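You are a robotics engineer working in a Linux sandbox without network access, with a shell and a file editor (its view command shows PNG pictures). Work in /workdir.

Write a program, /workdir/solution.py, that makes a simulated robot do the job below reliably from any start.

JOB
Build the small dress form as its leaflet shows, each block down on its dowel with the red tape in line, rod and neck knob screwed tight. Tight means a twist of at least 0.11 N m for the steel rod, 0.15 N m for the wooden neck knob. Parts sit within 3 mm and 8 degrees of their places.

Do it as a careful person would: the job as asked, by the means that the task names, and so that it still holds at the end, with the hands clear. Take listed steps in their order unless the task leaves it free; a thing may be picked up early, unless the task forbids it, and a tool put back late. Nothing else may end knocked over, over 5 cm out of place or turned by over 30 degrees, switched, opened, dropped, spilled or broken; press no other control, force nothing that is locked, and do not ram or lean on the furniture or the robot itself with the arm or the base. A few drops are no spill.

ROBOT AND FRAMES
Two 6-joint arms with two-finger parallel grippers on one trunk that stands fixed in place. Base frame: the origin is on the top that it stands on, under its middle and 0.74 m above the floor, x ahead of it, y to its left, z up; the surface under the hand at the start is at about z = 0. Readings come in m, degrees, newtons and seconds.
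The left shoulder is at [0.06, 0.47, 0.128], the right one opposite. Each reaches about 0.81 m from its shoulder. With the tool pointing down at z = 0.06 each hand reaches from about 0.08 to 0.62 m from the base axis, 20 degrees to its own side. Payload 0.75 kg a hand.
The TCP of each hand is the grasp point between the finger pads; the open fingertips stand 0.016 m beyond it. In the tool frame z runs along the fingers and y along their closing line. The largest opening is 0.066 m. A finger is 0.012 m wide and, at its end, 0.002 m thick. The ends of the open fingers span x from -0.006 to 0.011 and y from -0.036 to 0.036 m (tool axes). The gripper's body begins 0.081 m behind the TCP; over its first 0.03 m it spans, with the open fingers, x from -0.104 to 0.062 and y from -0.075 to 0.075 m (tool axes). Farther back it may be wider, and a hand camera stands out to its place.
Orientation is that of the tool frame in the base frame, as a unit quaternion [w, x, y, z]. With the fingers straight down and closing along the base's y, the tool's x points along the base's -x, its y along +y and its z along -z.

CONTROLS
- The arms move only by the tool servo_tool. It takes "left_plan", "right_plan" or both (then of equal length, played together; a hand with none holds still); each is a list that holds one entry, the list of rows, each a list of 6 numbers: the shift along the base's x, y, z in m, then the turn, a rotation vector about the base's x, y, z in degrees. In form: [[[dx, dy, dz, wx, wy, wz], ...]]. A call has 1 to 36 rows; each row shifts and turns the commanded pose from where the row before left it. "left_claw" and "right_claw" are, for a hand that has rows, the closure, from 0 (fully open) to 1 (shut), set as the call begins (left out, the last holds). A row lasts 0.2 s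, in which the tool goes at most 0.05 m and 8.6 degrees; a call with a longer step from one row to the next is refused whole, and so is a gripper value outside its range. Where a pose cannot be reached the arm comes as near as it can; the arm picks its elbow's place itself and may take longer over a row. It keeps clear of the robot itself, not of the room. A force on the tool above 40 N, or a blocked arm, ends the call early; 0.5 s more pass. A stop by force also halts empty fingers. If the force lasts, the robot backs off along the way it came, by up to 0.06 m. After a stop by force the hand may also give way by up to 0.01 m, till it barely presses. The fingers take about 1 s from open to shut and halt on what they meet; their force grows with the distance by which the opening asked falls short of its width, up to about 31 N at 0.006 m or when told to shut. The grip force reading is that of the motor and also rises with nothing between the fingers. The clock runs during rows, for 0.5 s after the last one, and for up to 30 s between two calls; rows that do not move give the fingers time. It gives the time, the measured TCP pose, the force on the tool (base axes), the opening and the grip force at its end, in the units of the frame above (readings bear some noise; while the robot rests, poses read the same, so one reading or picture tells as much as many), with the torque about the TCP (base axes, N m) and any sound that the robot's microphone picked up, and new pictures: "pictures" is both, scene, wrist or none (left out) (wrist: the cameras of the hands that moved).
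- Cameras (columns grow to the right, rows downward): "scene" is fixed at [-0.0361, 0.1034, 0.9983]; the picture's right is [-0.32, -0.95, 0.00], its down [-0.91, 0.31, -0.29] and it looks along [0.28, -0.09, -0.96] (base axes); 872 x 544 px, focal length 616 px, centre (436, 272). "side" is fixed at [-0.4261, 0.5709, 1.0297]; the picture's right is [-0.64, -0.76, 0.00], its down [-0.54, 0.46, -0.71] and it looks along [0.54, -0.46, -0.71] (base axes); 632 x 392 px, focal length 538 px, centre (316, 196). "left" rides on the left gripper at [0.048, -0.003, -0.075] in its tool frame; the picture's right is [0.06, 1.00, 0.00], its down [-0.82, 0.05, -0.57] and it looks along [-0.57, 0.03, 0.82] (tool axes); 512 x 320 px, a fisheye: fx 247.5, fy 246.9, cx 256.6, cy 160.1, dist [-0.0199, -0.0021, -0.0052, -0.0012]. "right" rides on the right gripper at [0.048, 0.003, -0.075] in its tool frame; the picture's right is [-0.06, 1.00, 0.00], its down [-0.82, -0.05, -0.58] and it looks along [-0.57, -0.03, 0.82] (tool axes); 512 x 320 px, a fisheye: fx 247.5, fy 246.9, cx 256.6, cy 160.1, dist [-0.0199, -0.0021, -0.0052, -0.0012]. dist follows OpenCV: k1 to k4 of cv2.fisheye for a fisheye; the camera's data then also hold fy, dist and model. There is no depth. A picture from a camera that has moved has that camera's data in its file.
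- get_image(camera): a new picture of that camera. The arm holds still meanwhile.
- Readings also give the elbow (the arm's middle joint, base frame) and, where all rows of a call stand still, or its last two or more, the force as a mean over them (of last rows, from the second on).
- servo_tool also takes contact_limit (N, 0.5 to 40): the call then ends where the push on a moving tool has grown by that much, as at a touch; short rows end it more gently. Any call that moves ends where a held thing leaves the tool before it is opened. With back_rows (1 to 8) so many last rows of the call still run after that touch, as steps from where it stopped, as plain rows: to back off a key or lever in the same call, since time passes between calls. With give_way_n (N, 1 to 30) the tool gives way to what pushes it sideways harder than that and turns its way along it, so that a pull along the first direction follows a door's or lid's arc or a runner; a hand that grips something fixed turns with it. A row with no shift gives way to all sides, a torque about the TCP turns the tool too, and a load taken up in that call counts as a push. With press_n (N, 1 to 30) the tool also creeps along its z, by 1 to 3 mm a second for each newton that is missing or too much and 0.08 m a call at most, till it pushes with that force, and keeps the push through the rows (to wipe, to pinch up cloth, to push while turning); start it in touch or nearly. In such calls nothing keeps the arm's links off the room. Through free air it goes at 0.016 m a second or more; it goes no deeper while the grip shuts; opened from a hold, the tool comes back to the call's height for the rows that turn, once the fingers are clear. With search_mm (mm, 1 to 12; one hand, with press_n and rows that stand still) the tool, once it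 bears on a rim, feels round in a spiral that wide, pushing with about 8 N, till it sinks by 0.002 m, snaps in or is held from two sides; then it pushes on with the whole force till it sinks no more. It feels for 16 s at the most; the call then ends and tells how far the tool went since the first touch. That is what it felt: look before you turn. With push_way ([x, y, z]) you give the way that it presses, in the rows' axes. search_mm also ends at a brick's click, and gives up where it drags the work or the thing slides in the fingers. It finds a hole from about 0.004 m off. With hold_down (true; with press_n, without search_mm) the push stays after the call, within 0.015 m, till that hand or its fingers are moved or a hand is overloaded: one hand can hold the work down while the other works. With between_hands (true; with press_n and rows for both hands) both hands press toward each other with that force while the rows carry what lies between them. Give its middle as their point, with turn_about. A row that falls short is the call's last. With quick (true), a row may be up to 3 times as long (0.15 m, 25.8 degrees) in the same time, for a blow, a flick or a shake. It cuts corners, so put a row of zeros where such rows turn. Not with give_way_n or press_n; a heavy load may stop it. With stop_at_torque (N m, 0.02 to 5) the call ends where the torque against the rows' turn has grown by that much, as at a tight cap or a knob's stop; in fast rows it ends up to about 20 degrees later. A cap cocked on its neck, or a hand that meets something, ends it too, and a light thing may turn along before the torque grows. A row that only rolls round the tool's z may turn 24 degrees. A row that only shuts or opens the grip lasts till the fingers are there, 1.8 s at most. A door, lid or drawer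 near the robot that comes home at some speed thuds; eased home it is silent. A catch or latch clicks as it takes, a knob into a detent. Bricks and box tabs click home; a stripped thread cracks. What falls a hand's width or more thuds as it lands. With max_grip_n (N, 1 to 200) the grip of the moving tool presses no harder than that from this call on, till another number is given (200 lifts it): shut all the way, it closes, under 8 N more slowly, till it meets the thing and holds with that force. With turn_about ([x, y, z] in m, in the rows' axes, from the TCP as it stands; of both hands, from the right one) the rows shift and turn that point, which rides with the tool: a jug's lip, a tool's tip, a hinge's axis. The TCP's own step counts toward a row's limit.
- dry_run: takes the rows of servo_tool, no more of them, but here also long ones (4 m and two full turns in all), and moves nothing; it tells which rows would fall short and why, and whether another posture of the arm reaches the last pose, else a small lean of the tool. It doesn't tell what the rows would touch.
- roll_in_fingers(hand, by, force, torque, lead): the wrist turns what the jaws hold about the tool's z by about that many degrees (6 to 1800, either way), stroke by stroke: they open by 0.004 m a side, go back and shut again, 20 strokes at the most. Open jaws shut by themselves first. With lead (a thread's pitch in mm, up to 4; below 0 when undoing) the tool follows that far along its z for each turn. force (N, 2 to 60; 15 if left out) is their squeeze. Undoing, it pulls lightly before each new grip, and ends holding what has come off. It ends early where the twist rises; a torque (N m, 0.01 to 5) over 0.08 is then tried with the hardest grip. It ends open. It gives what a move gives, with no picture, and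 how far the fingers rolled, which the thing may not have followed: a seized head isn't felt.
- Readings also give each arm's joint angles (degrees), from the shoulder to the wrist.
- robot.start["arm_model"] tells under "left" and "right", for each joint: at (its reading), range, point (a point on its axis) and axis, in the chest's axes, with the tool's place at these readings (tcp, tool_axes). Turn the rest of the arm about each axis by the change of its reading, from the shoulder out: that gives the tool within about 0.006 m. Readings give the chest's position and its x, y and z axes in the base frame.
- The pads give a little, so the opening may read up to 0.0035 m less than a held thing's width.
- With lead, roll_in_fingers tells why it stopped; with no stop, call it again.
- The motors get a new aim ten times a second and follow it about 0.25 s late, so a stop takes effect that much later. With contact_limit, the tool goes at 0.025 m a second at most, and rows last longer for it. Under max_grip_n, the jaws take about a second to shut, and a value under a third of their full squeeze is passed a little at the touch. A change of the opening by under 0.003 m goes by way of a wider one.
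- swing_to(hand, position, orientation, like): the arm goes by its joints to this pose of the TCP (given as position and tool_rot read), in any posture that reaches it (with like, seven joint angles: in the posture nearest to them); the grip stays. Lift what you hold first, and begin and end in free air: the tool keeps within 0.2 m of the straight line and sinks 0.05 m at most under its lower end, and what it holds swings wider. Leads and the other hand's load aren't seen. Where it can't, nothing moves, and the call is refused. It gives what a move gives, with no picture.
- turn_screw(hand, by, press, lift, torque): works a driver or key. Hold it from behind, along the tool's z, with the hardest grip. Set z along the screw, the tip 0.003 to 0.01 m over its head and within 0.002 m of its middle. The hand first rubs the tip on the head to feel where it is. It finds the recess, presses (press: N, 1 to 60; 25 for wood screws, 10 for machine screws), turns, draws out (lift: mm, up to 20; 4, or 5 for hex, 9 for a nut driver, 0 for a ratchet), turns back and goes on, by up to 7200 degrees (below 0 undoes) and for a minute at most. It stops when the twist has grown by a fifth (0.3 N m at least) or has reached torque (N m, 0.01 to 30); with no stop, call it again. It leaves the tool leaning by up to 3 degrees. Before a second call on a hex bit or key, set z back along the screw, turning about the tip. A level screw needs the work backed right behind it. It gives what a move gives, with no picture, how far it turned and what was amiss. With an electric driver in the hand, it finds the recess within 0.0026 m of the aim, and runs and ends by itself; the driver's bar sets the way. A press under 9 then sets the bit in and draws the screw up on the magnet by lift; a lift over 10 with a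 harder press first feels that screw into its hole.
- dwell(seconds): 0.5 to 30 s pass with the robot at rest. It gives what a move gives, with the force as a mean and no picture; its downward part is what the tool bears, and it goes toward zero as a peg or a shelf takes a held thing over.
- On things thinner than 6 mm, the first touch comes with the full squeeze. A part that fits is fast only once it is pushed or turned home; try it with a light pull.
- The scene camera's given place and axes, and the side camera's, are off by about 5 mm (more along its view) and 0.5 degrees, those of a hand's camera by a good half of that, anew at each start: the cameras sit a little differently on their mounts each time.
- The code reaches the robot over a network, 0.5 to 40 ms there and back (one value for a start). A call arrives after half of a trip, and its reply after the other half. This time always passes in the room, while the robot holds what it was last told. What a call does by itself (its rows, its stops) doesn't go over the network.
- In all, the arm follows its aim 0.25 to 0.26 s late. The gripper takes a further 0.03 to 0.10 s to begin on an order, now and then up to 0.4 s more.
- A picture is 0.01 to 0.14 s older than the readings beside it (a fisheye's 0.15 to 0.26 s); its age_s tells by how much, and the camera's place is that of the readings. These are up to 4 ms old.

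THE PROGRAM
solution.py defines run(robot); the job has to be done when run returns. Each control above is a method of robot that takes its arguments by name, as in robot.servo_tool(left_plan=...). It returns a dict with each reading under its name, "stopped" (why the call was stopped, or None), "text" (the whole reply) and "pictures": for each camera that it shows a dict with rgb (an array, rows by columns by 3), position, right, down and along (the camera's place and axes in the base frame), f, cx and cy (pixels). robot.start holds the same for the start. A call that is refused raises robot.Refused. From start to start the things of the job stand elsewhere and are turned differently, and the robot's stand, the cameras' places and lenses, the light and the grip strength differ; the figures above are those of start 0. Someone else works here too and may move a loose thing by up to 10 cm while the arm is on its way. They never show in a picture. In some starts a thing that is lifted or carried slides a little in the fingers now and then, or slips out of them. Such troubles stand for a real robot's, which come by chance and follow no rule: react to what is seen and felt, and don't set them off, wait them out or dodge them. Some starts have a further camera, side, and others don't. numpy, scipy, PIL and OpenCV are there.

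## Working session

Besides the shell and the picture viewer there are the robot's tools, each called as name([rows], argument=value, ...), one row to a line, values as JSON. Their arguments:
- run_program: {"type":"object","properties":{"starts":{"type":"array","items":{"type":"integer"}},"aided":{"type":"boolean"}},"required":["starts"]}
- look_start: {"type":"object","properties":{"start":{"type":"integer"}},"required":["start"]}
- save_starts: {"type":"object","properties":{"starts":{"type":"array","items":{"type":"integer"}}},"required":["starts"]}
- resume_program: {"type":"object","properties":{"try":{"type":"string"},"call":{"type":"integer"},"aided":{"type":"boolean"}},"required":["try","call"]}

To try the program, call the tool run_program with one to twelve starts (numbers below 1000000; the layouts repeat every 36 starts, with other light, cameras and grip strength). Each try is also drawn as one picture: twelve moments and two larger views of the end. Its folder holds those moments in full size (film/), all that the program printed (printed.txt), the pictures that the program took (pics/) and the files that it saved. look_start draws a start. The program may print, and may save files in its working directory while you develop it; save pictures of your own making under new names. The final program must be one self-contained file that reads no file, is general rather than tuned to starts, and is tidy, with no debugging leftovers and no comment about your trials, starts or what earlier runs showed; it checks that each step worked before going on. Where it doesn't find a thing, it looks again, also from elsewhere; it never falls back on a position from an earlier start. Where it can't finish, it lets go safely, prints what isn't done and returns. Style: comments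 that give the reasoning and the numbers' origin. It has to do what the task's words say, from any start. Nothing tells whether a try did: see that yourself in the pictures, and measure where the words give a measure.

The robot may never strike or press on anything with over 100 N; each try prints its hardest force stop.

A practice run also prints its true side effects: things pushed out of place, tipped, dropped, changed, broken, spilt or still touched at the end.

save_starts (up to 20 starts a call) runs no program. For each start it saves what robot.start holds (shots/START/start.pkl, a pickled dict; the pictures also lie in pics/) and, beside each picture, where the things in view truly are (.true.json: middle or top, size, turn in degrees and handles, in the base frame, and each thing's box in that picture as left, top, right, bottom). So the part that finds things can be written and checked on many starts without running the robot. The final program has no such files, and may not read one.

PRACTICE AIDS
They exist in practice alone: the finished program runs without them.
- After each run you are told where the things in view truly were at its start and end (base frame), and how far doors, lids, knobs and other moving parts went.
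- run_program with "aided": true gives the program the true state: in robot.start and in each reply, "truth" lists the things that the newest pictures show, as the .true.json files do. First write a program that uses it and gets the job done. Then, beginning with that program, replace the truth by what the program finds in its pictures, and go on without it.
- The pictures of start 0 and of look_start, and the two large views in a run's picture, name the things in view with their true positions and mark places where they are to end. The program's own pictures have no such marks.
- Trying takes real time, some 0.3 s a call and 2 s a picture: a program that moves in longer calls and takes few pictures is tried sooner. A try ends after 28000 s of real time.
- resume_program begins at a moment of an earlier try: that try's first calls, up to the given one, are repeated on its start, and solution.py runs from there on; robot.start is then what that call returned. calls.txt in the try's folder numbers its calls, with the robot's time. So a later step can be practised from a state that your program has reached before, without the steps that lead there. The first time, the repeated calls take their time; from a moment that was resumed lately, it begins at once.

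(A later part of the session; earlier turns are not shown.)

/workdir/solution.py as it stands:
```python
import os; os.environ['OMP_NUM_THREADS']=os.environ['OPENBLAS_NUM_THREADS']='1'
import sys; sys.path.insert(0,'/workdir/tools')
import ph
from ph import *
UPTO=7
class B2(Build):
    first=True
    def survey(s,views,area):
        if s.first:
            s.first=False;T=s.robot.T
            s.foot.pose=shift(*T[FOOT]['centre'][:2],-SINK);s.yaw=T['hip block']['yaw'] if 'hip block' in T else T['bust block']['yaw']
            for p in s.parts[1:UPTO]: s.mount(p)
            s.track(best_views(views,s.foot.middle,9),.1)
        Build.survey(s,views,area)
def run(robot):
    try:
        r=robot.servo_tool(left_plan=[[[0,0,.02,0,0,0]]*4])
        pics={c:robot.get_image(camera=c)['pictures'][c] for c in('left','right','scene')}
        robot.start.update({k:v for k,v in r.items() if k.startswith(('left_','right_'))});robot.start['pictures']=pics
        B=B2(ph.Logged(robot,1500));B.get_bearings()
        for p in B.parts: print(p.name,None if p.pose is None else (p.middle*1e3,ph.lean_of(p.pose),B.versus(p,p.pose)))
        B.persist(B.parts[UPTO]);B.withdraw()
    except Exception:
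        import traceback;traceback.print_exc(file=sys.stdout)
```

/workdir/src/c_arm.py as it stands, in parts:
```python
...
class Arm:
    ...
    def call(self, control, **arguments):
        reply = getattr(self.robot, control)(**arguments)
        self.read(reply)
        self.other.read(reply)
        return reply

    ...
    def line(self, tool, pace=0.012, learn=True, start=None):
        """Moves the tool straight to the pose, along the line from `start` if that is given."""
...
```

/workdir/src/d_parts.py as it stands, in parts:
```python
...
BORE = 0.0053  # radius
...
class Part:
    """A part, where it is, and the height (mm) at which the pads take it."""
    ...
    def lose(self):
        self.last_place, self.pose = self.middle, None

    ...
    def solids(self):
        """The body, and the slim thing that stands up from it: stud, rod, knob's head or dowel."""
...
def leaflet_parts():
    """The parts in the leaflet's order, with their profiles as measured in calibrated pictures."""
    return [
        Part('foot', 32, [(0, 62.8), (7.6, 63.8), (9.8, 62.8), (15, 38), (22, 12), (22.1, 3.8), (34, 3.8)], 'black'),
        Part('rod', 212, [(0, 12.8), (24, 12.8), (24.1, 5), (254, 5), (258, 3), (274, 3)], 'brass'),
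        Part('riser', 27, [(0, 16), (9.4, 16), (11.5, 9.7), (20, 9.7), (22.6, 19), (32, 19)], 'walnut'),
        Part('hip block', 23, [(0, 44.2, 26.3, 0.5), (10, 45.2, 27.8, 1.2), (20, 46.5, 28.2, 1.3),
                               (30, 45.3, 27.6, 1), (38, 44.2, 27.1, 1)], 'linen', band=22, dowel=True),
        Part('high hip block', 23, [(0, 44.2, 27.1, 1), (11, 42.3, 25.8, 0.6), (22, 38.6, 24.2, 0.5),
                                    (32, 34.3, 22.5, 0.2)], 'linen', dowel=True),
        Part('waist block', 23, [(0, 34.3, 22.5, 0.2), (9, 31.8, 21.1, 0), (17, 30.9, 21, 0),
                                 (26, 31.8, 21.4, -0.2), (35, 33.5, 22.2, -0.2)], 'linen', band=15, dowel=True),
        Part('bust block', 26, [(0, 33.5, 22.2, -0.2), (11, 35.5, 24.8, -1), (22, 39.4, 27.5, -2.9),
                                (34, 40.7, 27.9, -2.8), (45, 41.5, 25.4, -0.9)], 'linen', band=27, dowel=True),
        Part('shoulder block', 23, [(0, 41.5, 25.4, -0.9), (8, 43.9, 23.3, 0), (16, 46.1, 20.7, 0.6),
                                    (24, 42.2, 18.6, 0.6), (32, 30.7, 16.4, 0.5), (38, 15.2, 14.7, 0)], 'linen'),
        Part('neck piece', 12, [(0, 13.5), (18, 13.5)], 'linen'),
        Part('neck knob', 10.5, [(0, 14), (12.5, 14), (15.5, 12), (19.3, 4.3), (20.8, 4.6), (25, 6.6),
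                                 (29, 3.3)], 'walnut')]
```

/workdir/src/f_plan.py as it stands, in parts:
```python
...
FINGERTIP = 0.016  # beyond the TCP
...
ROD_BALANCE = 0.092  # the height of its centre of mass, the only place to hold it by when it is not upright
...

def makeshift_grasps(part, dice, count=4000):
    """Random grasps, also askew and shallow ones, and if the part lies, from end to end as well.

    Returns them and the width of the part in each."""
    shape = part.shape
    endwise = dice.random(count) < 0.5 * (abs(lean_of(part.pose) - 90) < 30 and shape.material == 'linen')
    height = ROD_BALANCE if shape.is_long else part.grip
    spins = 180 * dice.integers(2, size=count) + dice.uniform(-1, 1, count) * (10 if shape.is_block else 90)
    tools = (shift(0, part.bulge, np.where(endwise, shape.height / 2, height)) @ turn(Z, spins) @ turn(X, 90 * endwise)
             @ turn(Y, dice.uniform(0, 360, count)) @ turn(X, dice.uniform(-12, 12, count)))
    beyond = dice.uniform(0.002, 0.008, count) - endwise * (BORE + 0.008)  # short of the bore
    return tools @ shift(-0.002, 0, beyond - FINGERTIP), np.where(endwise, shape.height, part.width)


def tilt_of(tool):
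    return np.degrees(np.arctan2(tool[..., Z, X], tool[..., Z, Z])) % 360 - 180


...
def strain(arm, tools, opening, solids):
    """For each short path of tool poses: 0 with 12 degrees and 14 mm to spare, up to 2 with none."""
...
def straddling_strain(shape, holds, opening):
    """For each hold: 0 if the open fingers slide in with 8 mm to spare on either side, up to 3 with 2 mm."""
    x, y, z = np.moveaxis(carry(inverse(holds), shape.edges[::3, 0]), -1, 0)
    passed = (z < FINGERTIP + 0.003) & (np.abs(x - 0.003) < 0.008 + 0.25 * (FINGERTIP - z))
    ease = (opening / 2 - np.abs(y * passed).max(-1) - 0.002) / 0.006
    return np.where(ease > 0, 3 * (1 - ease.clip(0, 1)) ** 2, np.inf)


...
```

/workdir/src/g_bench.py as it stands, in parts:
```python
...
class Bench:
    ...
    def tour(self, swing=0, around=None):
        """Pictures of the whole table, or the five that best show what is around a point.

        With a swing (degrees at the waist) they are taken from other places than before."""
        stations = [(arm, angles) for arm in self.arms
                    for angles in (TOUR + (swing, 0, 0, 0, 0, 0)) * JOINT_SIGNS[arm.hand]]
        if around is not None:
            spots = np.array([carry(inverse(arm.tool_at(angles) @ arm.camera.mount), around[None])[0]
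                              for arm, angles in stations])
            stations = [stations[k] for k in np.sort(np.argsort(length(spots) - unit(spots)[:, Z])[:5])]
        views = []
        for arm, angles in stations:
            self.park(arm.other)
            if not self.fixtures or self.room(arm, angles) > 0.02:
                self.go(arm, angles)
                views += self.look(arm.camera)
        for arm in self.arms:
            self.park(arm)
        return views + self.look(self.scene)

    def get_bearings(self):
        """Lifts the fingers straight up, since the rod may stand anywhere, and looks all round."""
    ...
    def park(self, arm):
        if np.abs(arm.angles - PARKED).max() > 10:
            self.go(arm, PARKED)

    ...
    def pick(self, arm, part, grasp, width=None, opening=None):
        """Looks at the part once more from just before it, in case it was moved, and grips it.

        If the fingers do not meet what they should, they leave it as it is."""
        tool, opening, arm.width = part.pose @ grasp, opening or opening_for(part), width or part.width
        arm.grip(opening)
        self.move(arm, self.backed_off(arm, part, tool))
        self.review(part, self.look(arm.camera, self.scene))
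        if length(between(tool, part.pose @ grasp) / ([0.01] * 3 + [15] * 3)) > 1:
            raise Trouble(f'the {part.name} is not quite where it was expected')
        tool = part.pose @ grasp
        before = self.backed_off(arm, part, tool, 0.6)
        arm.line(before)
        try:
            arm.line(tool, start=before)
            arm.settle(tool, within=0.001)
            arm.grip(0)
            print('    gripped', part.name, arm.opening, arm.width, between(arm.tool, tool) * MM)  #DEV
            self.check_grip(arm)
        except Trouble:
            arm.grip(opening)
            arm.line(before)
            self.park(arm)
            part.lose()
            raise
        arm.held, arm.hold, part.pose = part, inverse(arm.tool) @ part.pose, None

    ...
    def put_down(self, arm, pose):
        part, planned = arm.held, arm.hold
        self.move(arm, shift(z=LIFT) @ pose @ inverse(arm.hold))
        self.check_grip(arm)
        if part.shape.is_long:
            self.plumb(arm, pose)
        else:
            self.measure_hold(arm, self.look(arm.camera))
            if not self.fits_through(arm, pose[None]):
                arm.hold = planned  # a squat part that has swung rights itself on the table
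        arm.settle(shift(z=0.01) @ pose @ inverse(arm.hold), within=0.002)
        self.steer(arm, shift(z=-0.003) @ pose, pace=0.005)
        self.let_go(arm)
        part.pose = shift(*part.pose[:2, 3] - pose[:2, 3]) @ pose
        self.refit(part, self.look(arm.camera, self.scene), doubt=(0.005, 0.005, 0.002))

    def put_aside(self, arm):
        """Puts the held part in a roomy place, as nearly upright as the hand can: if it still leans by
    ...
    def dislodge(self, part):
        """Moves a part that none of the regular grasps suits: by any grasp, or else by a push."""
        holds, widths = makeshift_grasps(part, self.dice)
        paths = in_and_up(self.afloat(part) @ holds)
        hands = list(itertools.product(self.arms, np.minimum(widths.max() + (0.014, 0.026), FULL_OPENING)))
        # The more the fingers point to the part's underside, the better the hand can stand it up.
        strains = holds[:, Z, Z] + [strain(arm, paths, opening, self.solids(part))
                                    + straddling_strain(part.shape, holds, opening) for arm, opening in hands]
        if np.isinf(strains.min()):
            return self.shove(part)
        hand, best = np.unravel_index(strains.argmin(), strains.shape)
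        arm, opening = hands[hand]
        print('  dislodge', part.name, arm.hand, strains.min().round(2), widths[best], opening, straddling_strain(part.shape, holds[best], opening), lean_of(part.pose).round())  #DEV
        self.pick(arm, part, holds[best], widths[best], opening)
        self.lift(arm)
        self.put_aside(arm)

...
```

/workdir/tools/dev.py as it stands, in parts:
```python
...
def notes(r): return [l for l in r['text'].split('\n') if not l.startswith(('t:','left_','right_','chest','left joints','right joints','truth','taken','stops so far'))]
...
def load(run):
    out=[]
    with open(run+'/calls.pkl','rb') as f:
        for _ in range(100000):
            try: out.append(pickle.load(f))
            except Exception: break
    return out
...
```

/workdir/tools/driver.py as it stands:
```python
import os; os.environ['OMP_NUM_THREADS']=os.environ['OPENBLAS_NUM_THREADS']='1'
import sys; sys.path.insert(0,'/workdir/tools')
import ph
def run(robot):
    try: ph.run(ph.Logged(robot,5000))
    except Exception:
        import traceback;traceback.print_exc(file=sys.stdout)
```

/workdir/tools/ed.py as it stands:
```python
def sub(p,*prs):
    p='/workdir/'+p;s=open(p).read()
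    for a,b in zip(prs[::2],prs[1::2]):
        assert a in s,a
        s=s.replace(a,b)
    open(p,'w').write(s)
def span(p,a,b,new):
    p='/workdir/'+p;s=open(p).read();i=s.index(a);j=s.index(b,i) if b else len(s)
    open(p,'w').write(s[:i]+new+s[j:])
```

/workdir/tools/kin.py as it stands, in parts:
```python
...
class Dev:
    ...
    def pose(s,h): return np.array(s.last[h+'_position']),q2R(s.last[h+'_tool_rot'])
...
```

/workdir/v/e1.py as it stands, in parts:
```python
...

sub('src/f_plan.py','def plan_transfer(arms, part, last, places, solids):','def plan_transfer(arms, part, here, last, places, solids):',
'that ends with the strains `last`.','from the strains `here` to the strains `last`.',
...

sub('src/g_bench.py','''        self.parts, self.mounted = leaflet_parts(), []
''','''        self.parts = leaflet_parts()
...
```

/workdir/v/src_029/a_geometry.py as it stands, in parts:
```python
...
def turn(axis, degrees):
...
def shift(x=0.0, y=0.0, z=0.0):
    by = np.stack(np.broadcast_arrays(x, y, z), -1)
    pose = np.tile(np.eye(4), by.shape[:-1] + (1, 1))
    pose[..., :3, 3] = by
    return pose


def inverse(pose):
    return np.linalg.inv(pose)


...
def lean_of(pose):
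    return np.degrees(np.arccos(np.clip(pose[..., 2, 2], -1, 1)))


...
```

```bash
cd /workdir && grep -H "attempt.*left the tool" runs/*/out.txt runs/02[49]*/printed.txt | sed -e 's/the \(left\|right\) arm stopped: stopped in//' -e 's/: the held thing.*//' -e 's/runs\///' -e 's/\/\(out\|printed\).txt//'; echo; grep -H "gripped shoulder" runs/*/out.txt | cut -c6-90
```

```text
020_start3:riser, attempt 1:  row 17 (right hand)
020_start8:rod, attempt 1:  row 14 (right hand)
020_start9:neck knob, attempt 1:  row 13 (right hand)
020_start9:neck knob, attempt 2:  row 4 (right hand)
022_start36:hip block, attempt 1:  row 9 (left hand)
022_start44:riser, attempt 1:  row 5 (right hand)
022_start46:hip block, attempt 1:  row 10 (left hand)
023_start41:shoulder block, attempt 1:  row 11 (left hand)
023_start42:neck knob, attempt 1:  row 21 (right hand)
023_start55:high hip block, attempt 1:  row 11 (left hand)
023_start55:high hip block, attempt 2:  row 4 (left hand)
023_start55:shoulder block, attempt 1:  row 10 (left hand)
023_start57:hip block, attempt 1:  row 9 (left hand)
023_start57:shoulder block, attempt 1:  row 35 (left hand)
023_start57:shoulder block, attempt 2:  row 11 (left hand)
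023_start64:high hip block, attempt 1:  row 8 (left hand)
023_start64:waist block, attempt 1:  row 9 (left hand)
023_start65:shoulder block, attempt 1:  row 4 (left hand)
023_start65:shoulder block, attempt 2:  row 4 (left hand)
023_start66:shoulder block, attempt 1:  row 16 (left hand)
031_start109:shoulder block, attempt 2:  row 14 (left hand)
031_start109:shoulder block, attempt 3:  row 4 (left hand)
031_start109:shoulder block, attempt 4:  row 5 (right hand)
024_start87:riser, attempt 1:  row 17 (right hand)
024_start88:shoulder block, attempt 1:  row 10 (left hand)
024_start92:hip block, attempt 1:  row 29 (left hand)
024_start92:shoulder block, attempt 1:  row 7 (left hand)
024_start94:waist block, attempt 1:  row 9 (right hand)
024_start97:hip block, attempt 1:  row 10 (left hand)
029_start108:neck piece, attempt 1:  row 8 (right hand)
029_start109:shoulder block, attempt 1:  row 10 (left hand)
029_start109:shoulder block, attempt 6:  row 4 (right hand)
029_start135:bust block, attempt 1:  row 8 (left hand)
029_start141:bust block, attempt 1:  row 8 (left hand)
029_start142:hip block, attempt 1:  row 19 (right hand)
029_start142:hip block, attempt 2:  row 8 (left hand)
029_start142:waist block, attempt 1:  row 9 (left hand)
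029_start142:shoulder block, attempt 1:  row 13 (left hand)
029_start142:shoulder block, attempt 2:  row 15 (left hand)

020_start3/out.txt:    gripped shoulder block 0.0424 0.037725 [-1.1  0.2  0.1 -0.1  0
020_start9/out.txt:    gripped shoulder block 0.0409 0.037725 [ 0.5 -0.3 -0.4  0.2  0
020_start9/out.txt:    gripped shoulder block 0.0427 0.037725 [-0.8  0.2  0.8  0.1 -0
022_start36/out.txt:    gripped shoulder block 0.0407 0.037725 [-0.3  0.8 -0.8 -0.1 -
022_start36/out.txt:    gripped shoulder block 0.0419 0.037725 [-1.7  1.6 -1.2  0.1  
022_start37/out.txt:    gripped shoulder block 0.0424 0.037725 [-1.3  0.7  0.2  0.3 -
022_start39/out.txt:    gripped shoulder block 0.0423 0.037725 [-0.8 -0.6  0.3  0.   
022_start45/out.txt:    gripped shoulder block 0.0416 0.037725 [ 0.6  1.2 -1.3  0.4  
022_start46/out.txt:    gripped shoulder block 0.0422 0.037725 [-0.4  0.7  0.8 -0.  -
022_start47/out.txt:    gripped shoulder block 0.0416 0.037725 [ 0.3 -0.1  0.3  0.   
022_start47/out.txt:    gripped shoulder block 0.0426 0.037725 [-0.4  1.   0.3  0.   
022_start50/out.txt:    gripped shoulder block 0.0425 0.037725 [ 0.3  0.3 -0.6  0.3 -
023_start38/out.txt:    gripped shoulder block 0.0426 0.037725 [-0.6  0.2  0.6  0.1 -
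023_start41/out.txt:    gripped shoulder block 0.0432 0.037725 [ 0.1 -1.2  2.8 -0.2 -
023_start41/out.txt:    gripped shoulder block 0.0427 0.037725 [ 0.2 -0.9  0.7  0.3 -
023_start41/out.txt:    gripped shoulder block 0.0425 0.037725 [0.2 0.2 0.3 0.3 0.1 0
023_start42/out.txt:    gripped shoulder block 0.0422 0.037725 [ 0.3 -0.4  0.8  0.2  
023_start42/out.txt:    gripped shoulder block 0.0425 0.037725 [-0.   1.3  0.3 -0.1 -
023_start53/out.txt:    gripped shoulder block 0.0423 0.037725 [ 0.7  0.4  1.6  0.  -
023_start53/out.txt:    gripped shoulder block 0.0416 0.037725 [-0.6 -1.2 -0.7 -0.4  
023_start55/out.txt:    gripped shoulder block 0.0426 0.037725 [-0.2  1.1  0.4  0.   
023_start55/out.txt:    gripped shoulder block 0.0375 0.037725 [ 0.4  0.3 -0.3  0.2 -
023_start55/out.txt:    gripped shoulder block 0.0418 0.037725 [ 0.2  0.8 -0.8  0.3 -
023_start57/out.txt:    gripped shoulder block 0.0418 0.037725 [-0.3  0.1 -0.3  0.1  
023_start57/out.txt:    gripped shoulder block 0.0424 0.037725 [ 0.4 -0.1  1.  -0.2 -
023_start57/out.txt:    gripped shoulder block 0.0427 0.037725 [ 0.1  0.4  0.3  0.2 -
023_start57/out.txt:    gripped shoulder block 0.0423 0.037725 [ 0.1  0.  -0.1  0.1 -
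023_start62/out.txt:    gripped shoulder block 0.0422 0.037725 [ 1.3 -0.5  1.7 -0.2 -
023_start62/out.txt:    gripped shoulder block 0.0423 0.037725 [-0.3 -1.5  0.4 -0.2  
023_start64/out.txt:    gripped shoulder block 0.0427 0.037725 [-0.2  0.6  0.5  0.2  
023_start65/out.txt:    gripped shoulder block 0.0406 0.037725 [-0.8  0.7 -1.   0.1  
023_start65/out.txt:    gripped shoulder block 0.0407 0.037725 [ 0.3  0.7 -0.5  0.4  
023_start65/out.txt:    gripped shoulder block 0.0412 0.037725 [-0.8  1.6 -2.1  0.3  
023_start65/out.txt:    gripped shoulder block 0.0426 0.037725 [-0.8 -0.3  0.3 -0.1  
023_start66/out.txt:    gripped shoulder block 0.0422 0.037725 [-0.4 -0.1  0.3  0.1 -
023_start66/out.txt:    gripped shoulder block 0.0428 0.037725 [ 0.7 -0.4  0.5  0.  -
023_start66/out.txt:    gripped shoulder block 0.0437 0.037725 [ 0.7  0.3  0.9  0.2 -
023_start66/out.txt:    gripped shoulder block 0.0429 0.037725 [ 0.7 -0.8  0.8 -0.1 -
023_start67/out.txt:    gripped shoulder block 0.0423 0.037725 [-0.3  1.3 -0.3  0.3 -
023_start71/out.txt:    gripped shoulder block 0.0417 0.037725 [-0.3  1.  -1.2  0.2  
031_start109/out.txt:    gripped shoulder block 0.037 0.038 [-0.7  0.3  1.4  0.   0.2
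031_start109/out.txt:    gripped shoulder block 0.0417 0.037725 [ 1.  -0.  -0.9  0.3 
031_start109/out.txt:    gripped shoulder block 0.039 0.037725 [ 0.5 -1.  -0.5 -0.3 -
031_start109/out.txt:    gripped shoulder block 0.0426 0.037725 [ 0.2  0.8  0.3  0.1 
```

```bash
cd /workdir && cat > /tmp/g.py <<'E'
import sys,glob; sys.path.insert(0,'/workdir/tools')
from dev import *
import numpy as np
C=load('runs/031_start109')
for a,b in((140,150),(264,274),(308,319),(352,364)):
  for n in range(a,b):
    name,k,r=C[n]
    h='left' if 'left_plan' in k else 'right' if 'right_plan' in k else None
    t=[t for t in r.get('truth',[]) if 'shoulder' in t['name']]
    print(n,name,k.get('camera',''),h and (len(k[h+'_plan'][0]),k.get(h+'_claw'),r[h+'_position'],r[h+'_tool_rot'],r[h+'_grip_width'],r[h+'_grip_force'],r[h+'_contact_force']),t and (t[0]['centre'],t[0]['yaw'],t[0]['tilt']),(r['stopped'] or '')[:20],notes(r)[:1] if r['stopped'] else '')
  print()
E
python3 /tmp/g.py
```

```text
140 get_image left None ([0.122, 0.094, 0.019], -143.0, 0)  
141 get_image scene None ([0.122, 0.094, 0.019], -143.0, 0)  
142 servo_tool  (4, None, [0.1435, 0.1163, 0.0465], [0.139, 0.855, 0.248, -0.434], 0.0578, 0.1, [-0.4, 0.5, 1.4]) ([0.122, 0.094, 0.019], -143.0, 0)  
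143 servo_tool  (4, None, [0.1219, 0.0973, 0.0276], [0.143, 0.857, 0.247, -0.429], 0.0578, 0.1, [0.2, 0.4, 1.2]) ([0.122, 0.094, 0.019], -143.0, 0)  
144 servo_tool  (1, None, [0.1204, 0.0981, 0.0271], [0.143, 0.856, 0.245, -0.432], 0.0578, 0.1, [0.0, -0.3, 1.0]) ([0.122, 0.094, 0.019], -143.0, 0)  
145 servo_tool  (5, 1.0, [0.1204, 0.0984, 0.0274], [0.143, 0.855, 0.246, -0.434], 0.0417, 32.8, [-0.7, 0.1, 2.0]) ([0.122, 0.094, 0.019], -143.0, 1)  
146 servo_tool  (4, None, [0.1201, 0.0994, 0.0502], [0.14, 0.855, 0.246, -0.435], 0.0417, 31.9, [-0.3, -0.1, -1.6]) ([0.121, 0.095, 0.043], -143.0, 1)  
147 servo_tool  (18, None, [0.1539, 0.034, 0.2987], [0.162, 0.844, 0.321, -0.399], 0.0035, 0.0, [1.2, -3.4, 0.1]) ([0.142, 0.013, 0.02], -175.0, 2) stopped in row 14 (l ['heard: thud']
148 servo_tool  (36, None, [0.2562, 0.221, 0.1116], [0.327, -0.347, 0.832, 0.283], 0.0001, 24.4, [0.2, -0.9, 1.3]) ([0.142, 0.013, 0.019], -173.0, 0)  
149 servo_tool  (4, None, [0.267, 0.2267, 0.0853], [0.415, -0.418, 0.771, 0.242], 0.0001, 24.3, [0.1, -1.2, 1.0]) ([0.142, 0.013, 0.019], -173.0, 0)  

264 get_image scene None ([0.142, 0.013, 0.019], -173.0, 0)  
265 servo_tool  (4, None, [0.1398, 0.0193, 0.0744], [0.061, 0.057, 0.993, -0.085], 0.0661, 0.1, [0.2, -1.0, 0.2]) ([0.142, 0.013, 0.019], -173.0, 0)  
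266 servo_tool  (5, None, [0.1433, 0.0135, 0.039], [0.061, 0.056, 0.993, -0.084], 0.0661, 0.0, [-0.2, -0.2, 1.4]) ([0.142, 0.013, 0.019], -173.0, 0)  
267 servo_tool  (1, None, [0.1442, 0.0134, 0.0373], [0.056, 0.055, 0.993, -0.085], 0.0661, 0.0, [-0.9, 3.0, 0.1]) ([0.142, 0.013, 0.019], -173.0, 0)  
268 servo_tool  (1, None, [0.1455, 0.0129, 0.0383], [0.058, 0.055, 0.993, -0.085], 0.0661, 0.1, [-0.1, 1.8, -0.3]) ([0.142, 0.013, 0.019], -173.0, 0)  
269 servo_tool  (1, None, [0.1441, 0.0125, 0.0382], [0.058, 0.055, 0.993, -0.085], 0.0661, 0.0, [0.6, 2.0, -1.1]) ([0.142, 0.013, 0.019], -173.0, 0)  
270 servo_tool  (5, 1.0, [0.1429, 0.0132, 0.0391], [0.059, 0.053, 0.993, -0.083], 0.039, 33.1, [-0.3, 4.6, 4.5]) ([0.141, 0.013, 0.019], -174.0, 0)  
271 servo_tool  (4, None, [0.1429, 0.0124, 0.0607], [0.062, 0.05, 0.993, -0.086], 0.0, 19.8, [0.9, -0.6, 0.4]) ([0.131, 0.002, 0.019], -145.0, 0) stopped in row 4 (le ['stopped in row 4 (left hand): the held thing left the tool; the commanded pose is now the measured one']
272 servo_tool  (1, None, [0.1436, 0.0125, 0.0609], [0.065, 0.049, 0.993, -0.085], 0.0, 19.7, [0.4, 1.3, -1.0]) ([0.131, 0.002, 0.019], -145.0, 0)  
273 servo_tool  (5, 0.12537878787878798, [0.1436, 0.0116, 0.0612], [0.066, 0.049, 0.993, -0.087], 0.0576, 0.1, [0.8, -0.8, -1.2]) ([0.131, 0.002, 0.019], -145.0, 0)  

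308 servo_tool  (8, None, [0.1284, 0.0233, 0.1003], [0.102, 0.93, 0.348, -0.053], 0.0662, 0.1, [-0.3, -5.2, -0.9]) ([0.131, 0.002, 0.019], -145.0, 0)  
309 dwell  None ([0.131, 0.002, 0.019], -145.0, 0)  
310 get_image right None ([0.131, 0.002, 0.019], -145.0, 0)  
311 get_image scene None ([0.131, 0.002, 0.019], -145.0, 0)  
312 servo_tool  (3, None, [0.1278, 0.0198, 0.0746], [0.103, 0.93, 0.349, -0.054], 0.0662, 0.1, [1.1, 4.6, -0.7]) ([0.131, 0.002, 0.019], -145.0, 0)  
313 servo_tool  (4, None, [0.1247, 0.01, 0.0395], [0.104, 0.928, 0.354, -0.049], 0.0662, 0.2, [0.8, 4.0, 0.3]) ([0.131, 0.002, 0.019], -145.0, 0)  
314 servo_tool  (1, None, [0.1242, 0.0108, 0.0422], [0.102, 0.929, 0.353, -0.049], 0.0662, 0.0, [-0.3, 0.0, -1.5]) ([0.131, 0.002, 0.019], -145.0, 0)  
315 servo_tool  (5, 1.0, [0.1192, 0.0174, 0.0595], [0.082, 0.93, 0.357, -0.044], 0.0003, 25.7, [-0.5, -0.6, 0.9]) ([0.13, 0.001, 0.019], -133.0, 0) stopped in row 5 (ri ['stopped in row 5 (right hand): the held thing left the tool; the commanded pose is now the measured one']
316 servo_tool  (5, 0.03446969696969693, [0.121, 0.0178, 0.0641], [0.08, 0.93, 0.356, -0.044], 0.063, 0.1, [0.1, -1.1, 3.4]) ([0.11, 0.024, 0.019], -133.0, 0)  
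317 servo_tool  (3, None, [0.1226, 0.0224, 0.0886], [0.089, 0.93, 0.355, -0.046], 0.063, 0.0, [-1.0, -3.7, -0.8]) ([0.11, 0.024, 0.019], -133.0, 0)  
318 servo_tool  (36, None, [0.4276, -0.3699, 0.3801], [0.442, -0.289, 0.848, -0.038], 0.063, 0.1, [1.8, -0.7, 2.3]) ([0.11, 0.024, 0.019], -133.0, 0)  

352 dwell  None ([0.11, 0.024, 0.019], -133.0, 0)  
353 get_image left None ([0.11, 0.024, 0.019], -133.0, 0)  
354 get_image scene None ([0.11, 0.024, 0.019], -133.0, 0)  
355 servo_tool  (4, None, [0.1285, 0.051, 0.0465], [0.178, 0.833, 0.316, -0.417], 0.0577, 0.0, [-1.8, 2.2, 0.9]) ([0.11, 0.024, 0.019], -133.0, 0)  
356 servo_tool  (5, None, [0.1078, 0.0294, 0.0259], [0.178, 0.833, 0.315, -0.419], 0.0577, 0.0, [-0.4, 1.6, 1.4]) ([0.11, 0.024, 0.019], -133.0, 0)  
357 servo_tool  (5, 1.0, [0.1075, 0.0284, 0.0263], [0.18, 0.834, 0.313, -0.418], 0.0426, 32.6, [-0.3, 0.9, 1.3]) ([0.11, 0.023, 0.019], -133.0, 0)  
358 servo_tool  (4, None, [0.1077, 0.0294, 0.0492], [0.178, 0.834, 0.314, -0.416], 0.0418, 29.9, [0.2, 0.8, -2.1]) ([0.11, 0.025, 0.041], -134.0, 1)  
359 servo_tool  (17, None, [0.1899, -0.0689, 0.3359], [0.235, 0.788, 0.423, -0.38], 0.0418, 29.9, [1.4, -2.7, 0.3]) ([0.187, -0.071, 0.33], -120.0, 2)  
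360 servo_tool  (1, None, [0.1898, -0.0686, 0.3337], [0.234, 0.789, 0.422, -0.381], 0.0418, 29.9, [2.7, -3.2, 1.2]) ([0.187, -0.071, 0.328], -121.0, 1)  
361 dwell  None ([0.187, -0.071, 0.328], -121.0, 1)  
362 get_image left None ([0.187, -0.071, 0.328], -121.0, 1)  
363 get_image scene None ([0.187, -0.071, 0.328], -121.0, 1)  
```

```bash
cd /workdir && grep -h -E "(fetch|dislodge|gripped) shoulder|^shoulder" runs/0{15,17,18,19,20,21,22,23}*/out.txt | cut -c1-150 | awk '/fetch|dislodge/{printf "\n%s %s %s |",$1,$4,$5; if ($NF!="None") printf " (regrasp)"} /gripped/{printf " %s",$4} /^shoulder/{printf "  %s",substr($0,17,75)}'; echo; grep -h -B3 -E "attempt.*row [2-5] .*left the tool" runs/0{20,22,23}*/out.txt | cut -c1-170
```

```text
fetch left 55.0 | 0.0424
fetch left 0.0 | (regrasp) 0.0409
fetch right 55.0 | 0.0427
fetch left -38.0 | (regrasp) 0.0407
fetch left 55.0 | 0.0419  attempt 1: the shoulder block stays 8 mm above its seat  attempt 2: no hand can get at the shoulder block  attempt 3: no hand can get at the shoulder block  attempt 4: no hand can get at the shoulder block  attempt 5: no hand can get at the shoulder block  attempt 6: no hand can get at the shoulder block
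fetch left 55.0 | 0.0424
fetch left 55.0 | 0.0423
fetch left 55.0 | 0.0416
fetch left 70.0 | 0.0422
fetch left -38.0 | (regrasp) 0.0416
fetch left 55.0 | 0.0426
fetch left 55.0 | 0.0425
fetch left 55.0 | 0.0426
fetch left 0.0 | (regrasp) 0.0432
fetch left 55.0 | 0.0427  attempt 1: the left arm stopped: stopped in row 11 (left hand): the held th
fetch left 55.0 | 0.0425
fetch left 0.0 | (regrasp) 0.0422
fetch left 55.0 | 0.0425
fetch left -38.0 | (regrasp) 0.0423
fetch right 55.0 | 0.0416
fetch left 55.0 | 0.0426  attempt 1: the left arm stopped: stopped in row 10 (left hand): the held th
dislodge 0 0.07 | (regrasp) 0.0375
fetch left 55.0 | 0.0418
fetch left -20.0 | (regrasp) 0.0418  attempt 1: the left arm stopped: stopped in row 35 (left hand): the held th
fetch left 20.0 | (regrasp) 0.0424
fetch left 55.0 | 0.0427  attempt 2: the left arm stopped: stopped in row 11 (left hand): the held th
fetch left 55.0 | 0.0423
fetch left -38.0 | (regrasp)  attempt 1: the shoulder block is not where it was expected
fetch left 0.0 | (regrasp) 0.0422
fetch left 55.0 | 0.0423
fetch left 55.0 | 0.0427
fetch left -38.0 | (regrasp) 0.0406  attempt 1: the left arm stopped: stopped in row 4 (left hand): the held thi
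fetch left 0.0 | (regrasp) 0.0407  attempt 2: the left arm stopped: stopped in row 4 (left hand): the held thi
fetch left 55.0 | (regrasp) 0.0412
fetch left 55.0 | 0.0426
fetch left 0.0 | (regrasp) 0.0422
fetch left 55.0 | 0.0428  attempt 1: the left arm stopped: stopped in row 16 (left hand): the held th
fetch left 38.0 | (regrasp) 0.0437
fetch right 55.0 | 0.0429
fetch left 55.0 | 0.0423
fetch left 55.0 | 0.0417
      refit neck knob 0.43 [-0.1 10.6  1.  -2.4  8.4  0. ]
    gripped neck knob 0.026 0.028 [ 1.  -0.1  0.2  0.  -0.  -0.2]
   [625] servo_tool: stopped in row 4 (right hand): the held thing left the tool; the commanded pose is now the measured one ['stopped in row 4 (right hand): the held thi
neck knob, attempt 2: the right arm stopped: stopped in row 4 (right hand): the held thing left the tool; the commanded pose is now the measured one
--
      refit riser 0.66 [ 0.2  0.8 -1.2  0.  -0.  -0. ]
    gripped riser 0.0345 0.038 [-1.3 -1.7 -0.5 -0.2  0.2 -0.1]
   [286] servo_tool: stopped in row 5 (right hand): the held thing left the tool; the commanded pose is now the measured one ['stopped in row 5 (right hand): the held thi
riser, attempt 1: the right arm stopped: stopped in row 5 (right hand): the held thing left the tool; the commanded pose is now the measured one
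--
      refit high hip block 0.75 [ 0.2 -0.2 -1.4  0.   0.  -0.7]
    gripped high hip block 0.05 0.04806 [-0.1 -0.5  0.5 -0.   0.1  0.1]
   [408] servo_tool: stopped in row 4 (left hand): the held thing left the tool; the commanded pose is now the measured one ['stopped in row 4 (left hand): the held thing
high hip block, attempt 2: the left arm stopped: stopped in row 4 (left hand): the held thing left the tool; the commanded pose is now the measured one
--
      refit shoulder block 0.73 [-1.5 -0.   4.5 -0.  -0.  -0.3]
    gripped shoulder block 0.0406 0.037725 [-0.8  0.7 -1.   0.1  0.  -0.2]
   [629] servo_tool: stopped in row 4 (left hand): the held thing left the tool; the commanded pose is now the measured one ['stopped in row 4 (left hand): the held thing
shoulder block, attempt 1: the left arm stopped: stopped in row 4 (left hand): the held thing left the tool; the commanded pose is now the measured one
--
      refit shoulder block 0.69 [ 0.1 -0.7  3.2 -0.  -0.   0.1]
    gripped shoulder block 0.0407 0.037725 [ 0.3  0.7 -0.5  0.4  0.1  0.1]
   [671] servo_tool: stopped in row 4 (left hand): the held thing left the tool; the commanded pose is now the measured one ['stopped in row 4 (left hand): the held thing
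shoulder block, attempt 2: the left arm stopped: stopped in row 4 (left hand): the held thing left the tool; the commanded pose is now the measured onegrep: runs/021*/out.txt: No such file or directory
```

```bash
cd /workdir && cat > /tmp/e.py <<'E'
import sys; sys.path.insert(0,'/workdir/tools')
from ed import *
span('src/f_plan.py','def makeshift_grasps','def tilt_of','''def makeshift_grasps(part, dice, count=4000):
    """Random grasps, also askew and shallow ones, and if the part lies, from end to end as well.

    Returns them, the width of the part in each, and a strain of up to 1.5 for these flaws."""
    shape = part.shape
    endwise = dice.random(count) < 0.5 * (abs(lean_of(part.pose) - 90) < 30 and shape.material == 'linen')
    heights = np.where(endwise, shape.height / 2, ROD_BALANCE if shape.is_long else part.grip)
    twisted, askew, shallow = dice.uniform(-1, 1, (3, count))
    spins = 180 * dice.integers(2, size=count) + twisted * (10 if shape.is_block else 90)
    beyond = 0.008 - 0.006 * np.abs(shallow) - endwise * (BORE + 0.008)  # endwise, short of the bore
    tools = (shift(0, part.bulge, heights) @ turn(Z, spins) @ turn(X, 90 * endwise)
             @ turn(Y, dice.uniform(0, 360, count)) @ turn(X, 12 * askew) @ shift(-0.002, 0, beyond - FINGERTIP))
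    flaws = (shape.is_block * ~endwise * twisted ** 2 + askew ** 2 + shallow ** 2) / 2
    return tools, np.where(endwise, shape.height, part.width), flaws


''')
sub('src/g_bench.py','holds, widths = makeshift','holds, widths, flaws = makeshift',
'''        strains = holds[:, Z, Z] + [strain(arm, paths, opening, self.solids(part))
                                    + straddling_strain(part.shape, holds, opening) for arm, opening in hands]
''','''        strains = holds[:, Z, Z] + flaws + [strain(arm, paths, opening, self.solids(part))
                                            + straddling_strain(part.shape, holds, opening) for arm, opening in hands]
''',
'''            arm.line(before)
            self.park(arm)
            part.lose()
            raise
        arm.held, arm.hold, part.pose = part, inverse(arm.tool) @ part.pose, None
''','''            arm.line(before)
            self.abandon(arm, part)
            raise
        arm.held, arm.hold, part.pose = part, inverse(arm.tool) @ part.pose, None

    def abandon(self, arm, part):
        """Takes the hand away from where the part was, which then has to be looked for anew."""
        self.park(arm)
        part.lose()
''',
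'''        part.pose = shift(*part.pose[:2, 3] - pose[:2, 3]) @ pose
''','''        part.pose = shift(*part.pose[:2, 3] - pose[:2, 3]) @ pose
        if 5 < lean_of(pose) % 90 < 85:  # it has tipped one way or the other
            return self.abandon(arm, part)
''')
sub('src/d_parts.py',"Part('shoulder block', 23,","Part('shoulder block', 19,")
sub('src/h_build.py','''        for arm in self.arms:
            part = arm.held
            with contextlib.suppress(Trouble, self.robot.Refused):
                if part and part not in self.mounted and arm.opening > 0.003:
''','''        self.arms[0].call('dwell', seconds=1)  # by then, fingers that have lost their part are shut
        for arm in self.arms:
            part = arm.held
            with contextlib.suppress(Trouble, self.robot.Refused):
                if part and part not in self.mounted and arm.opening > 0.003:
''')
E
python3 /tmp/e.py; (time python3 tools/t_plan.py 1 5 9 13 21 25) 2>&1 | tail -12 & (python3 tools/t_plan.py 3 8 12 20 29 35 2>&1 | tail -12); wait
```

```text
1  R R L LL LL L L R R 26s 4290
5  R R LL LL LL L LL R R 31s 4571
9  R R LL L LL L L R R 31s 4332
13  R R RR LL RR R L R R 33s 4405
21  RL R L LLL L ~>~>L LL L RL 42s 4761
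25  R R LL L L LL L RR RR 34s 4425

real	3m18.264s
user	3m13.366s
sys	0m2.487s
3  RL R LL LR L L L R RL 32s 4731
8  R R L LL L LL L R R 30s 4104
12  RL R LL LL LL L L R RL 30s 4705
20  RL L LL LL LL L L R RL 29s 4676
29  R R R LL L L LL R ~>R(90)RR 44s 4371
35  R R RL LL LL L L R ~>R(90)RR 46s 4590
```

```bash
cd /workdir && cp tools/driver.py solution.py && df -h /workdir | tail -1
```

```text
/dev/vda        252G  8.2G   73G  11% /
```

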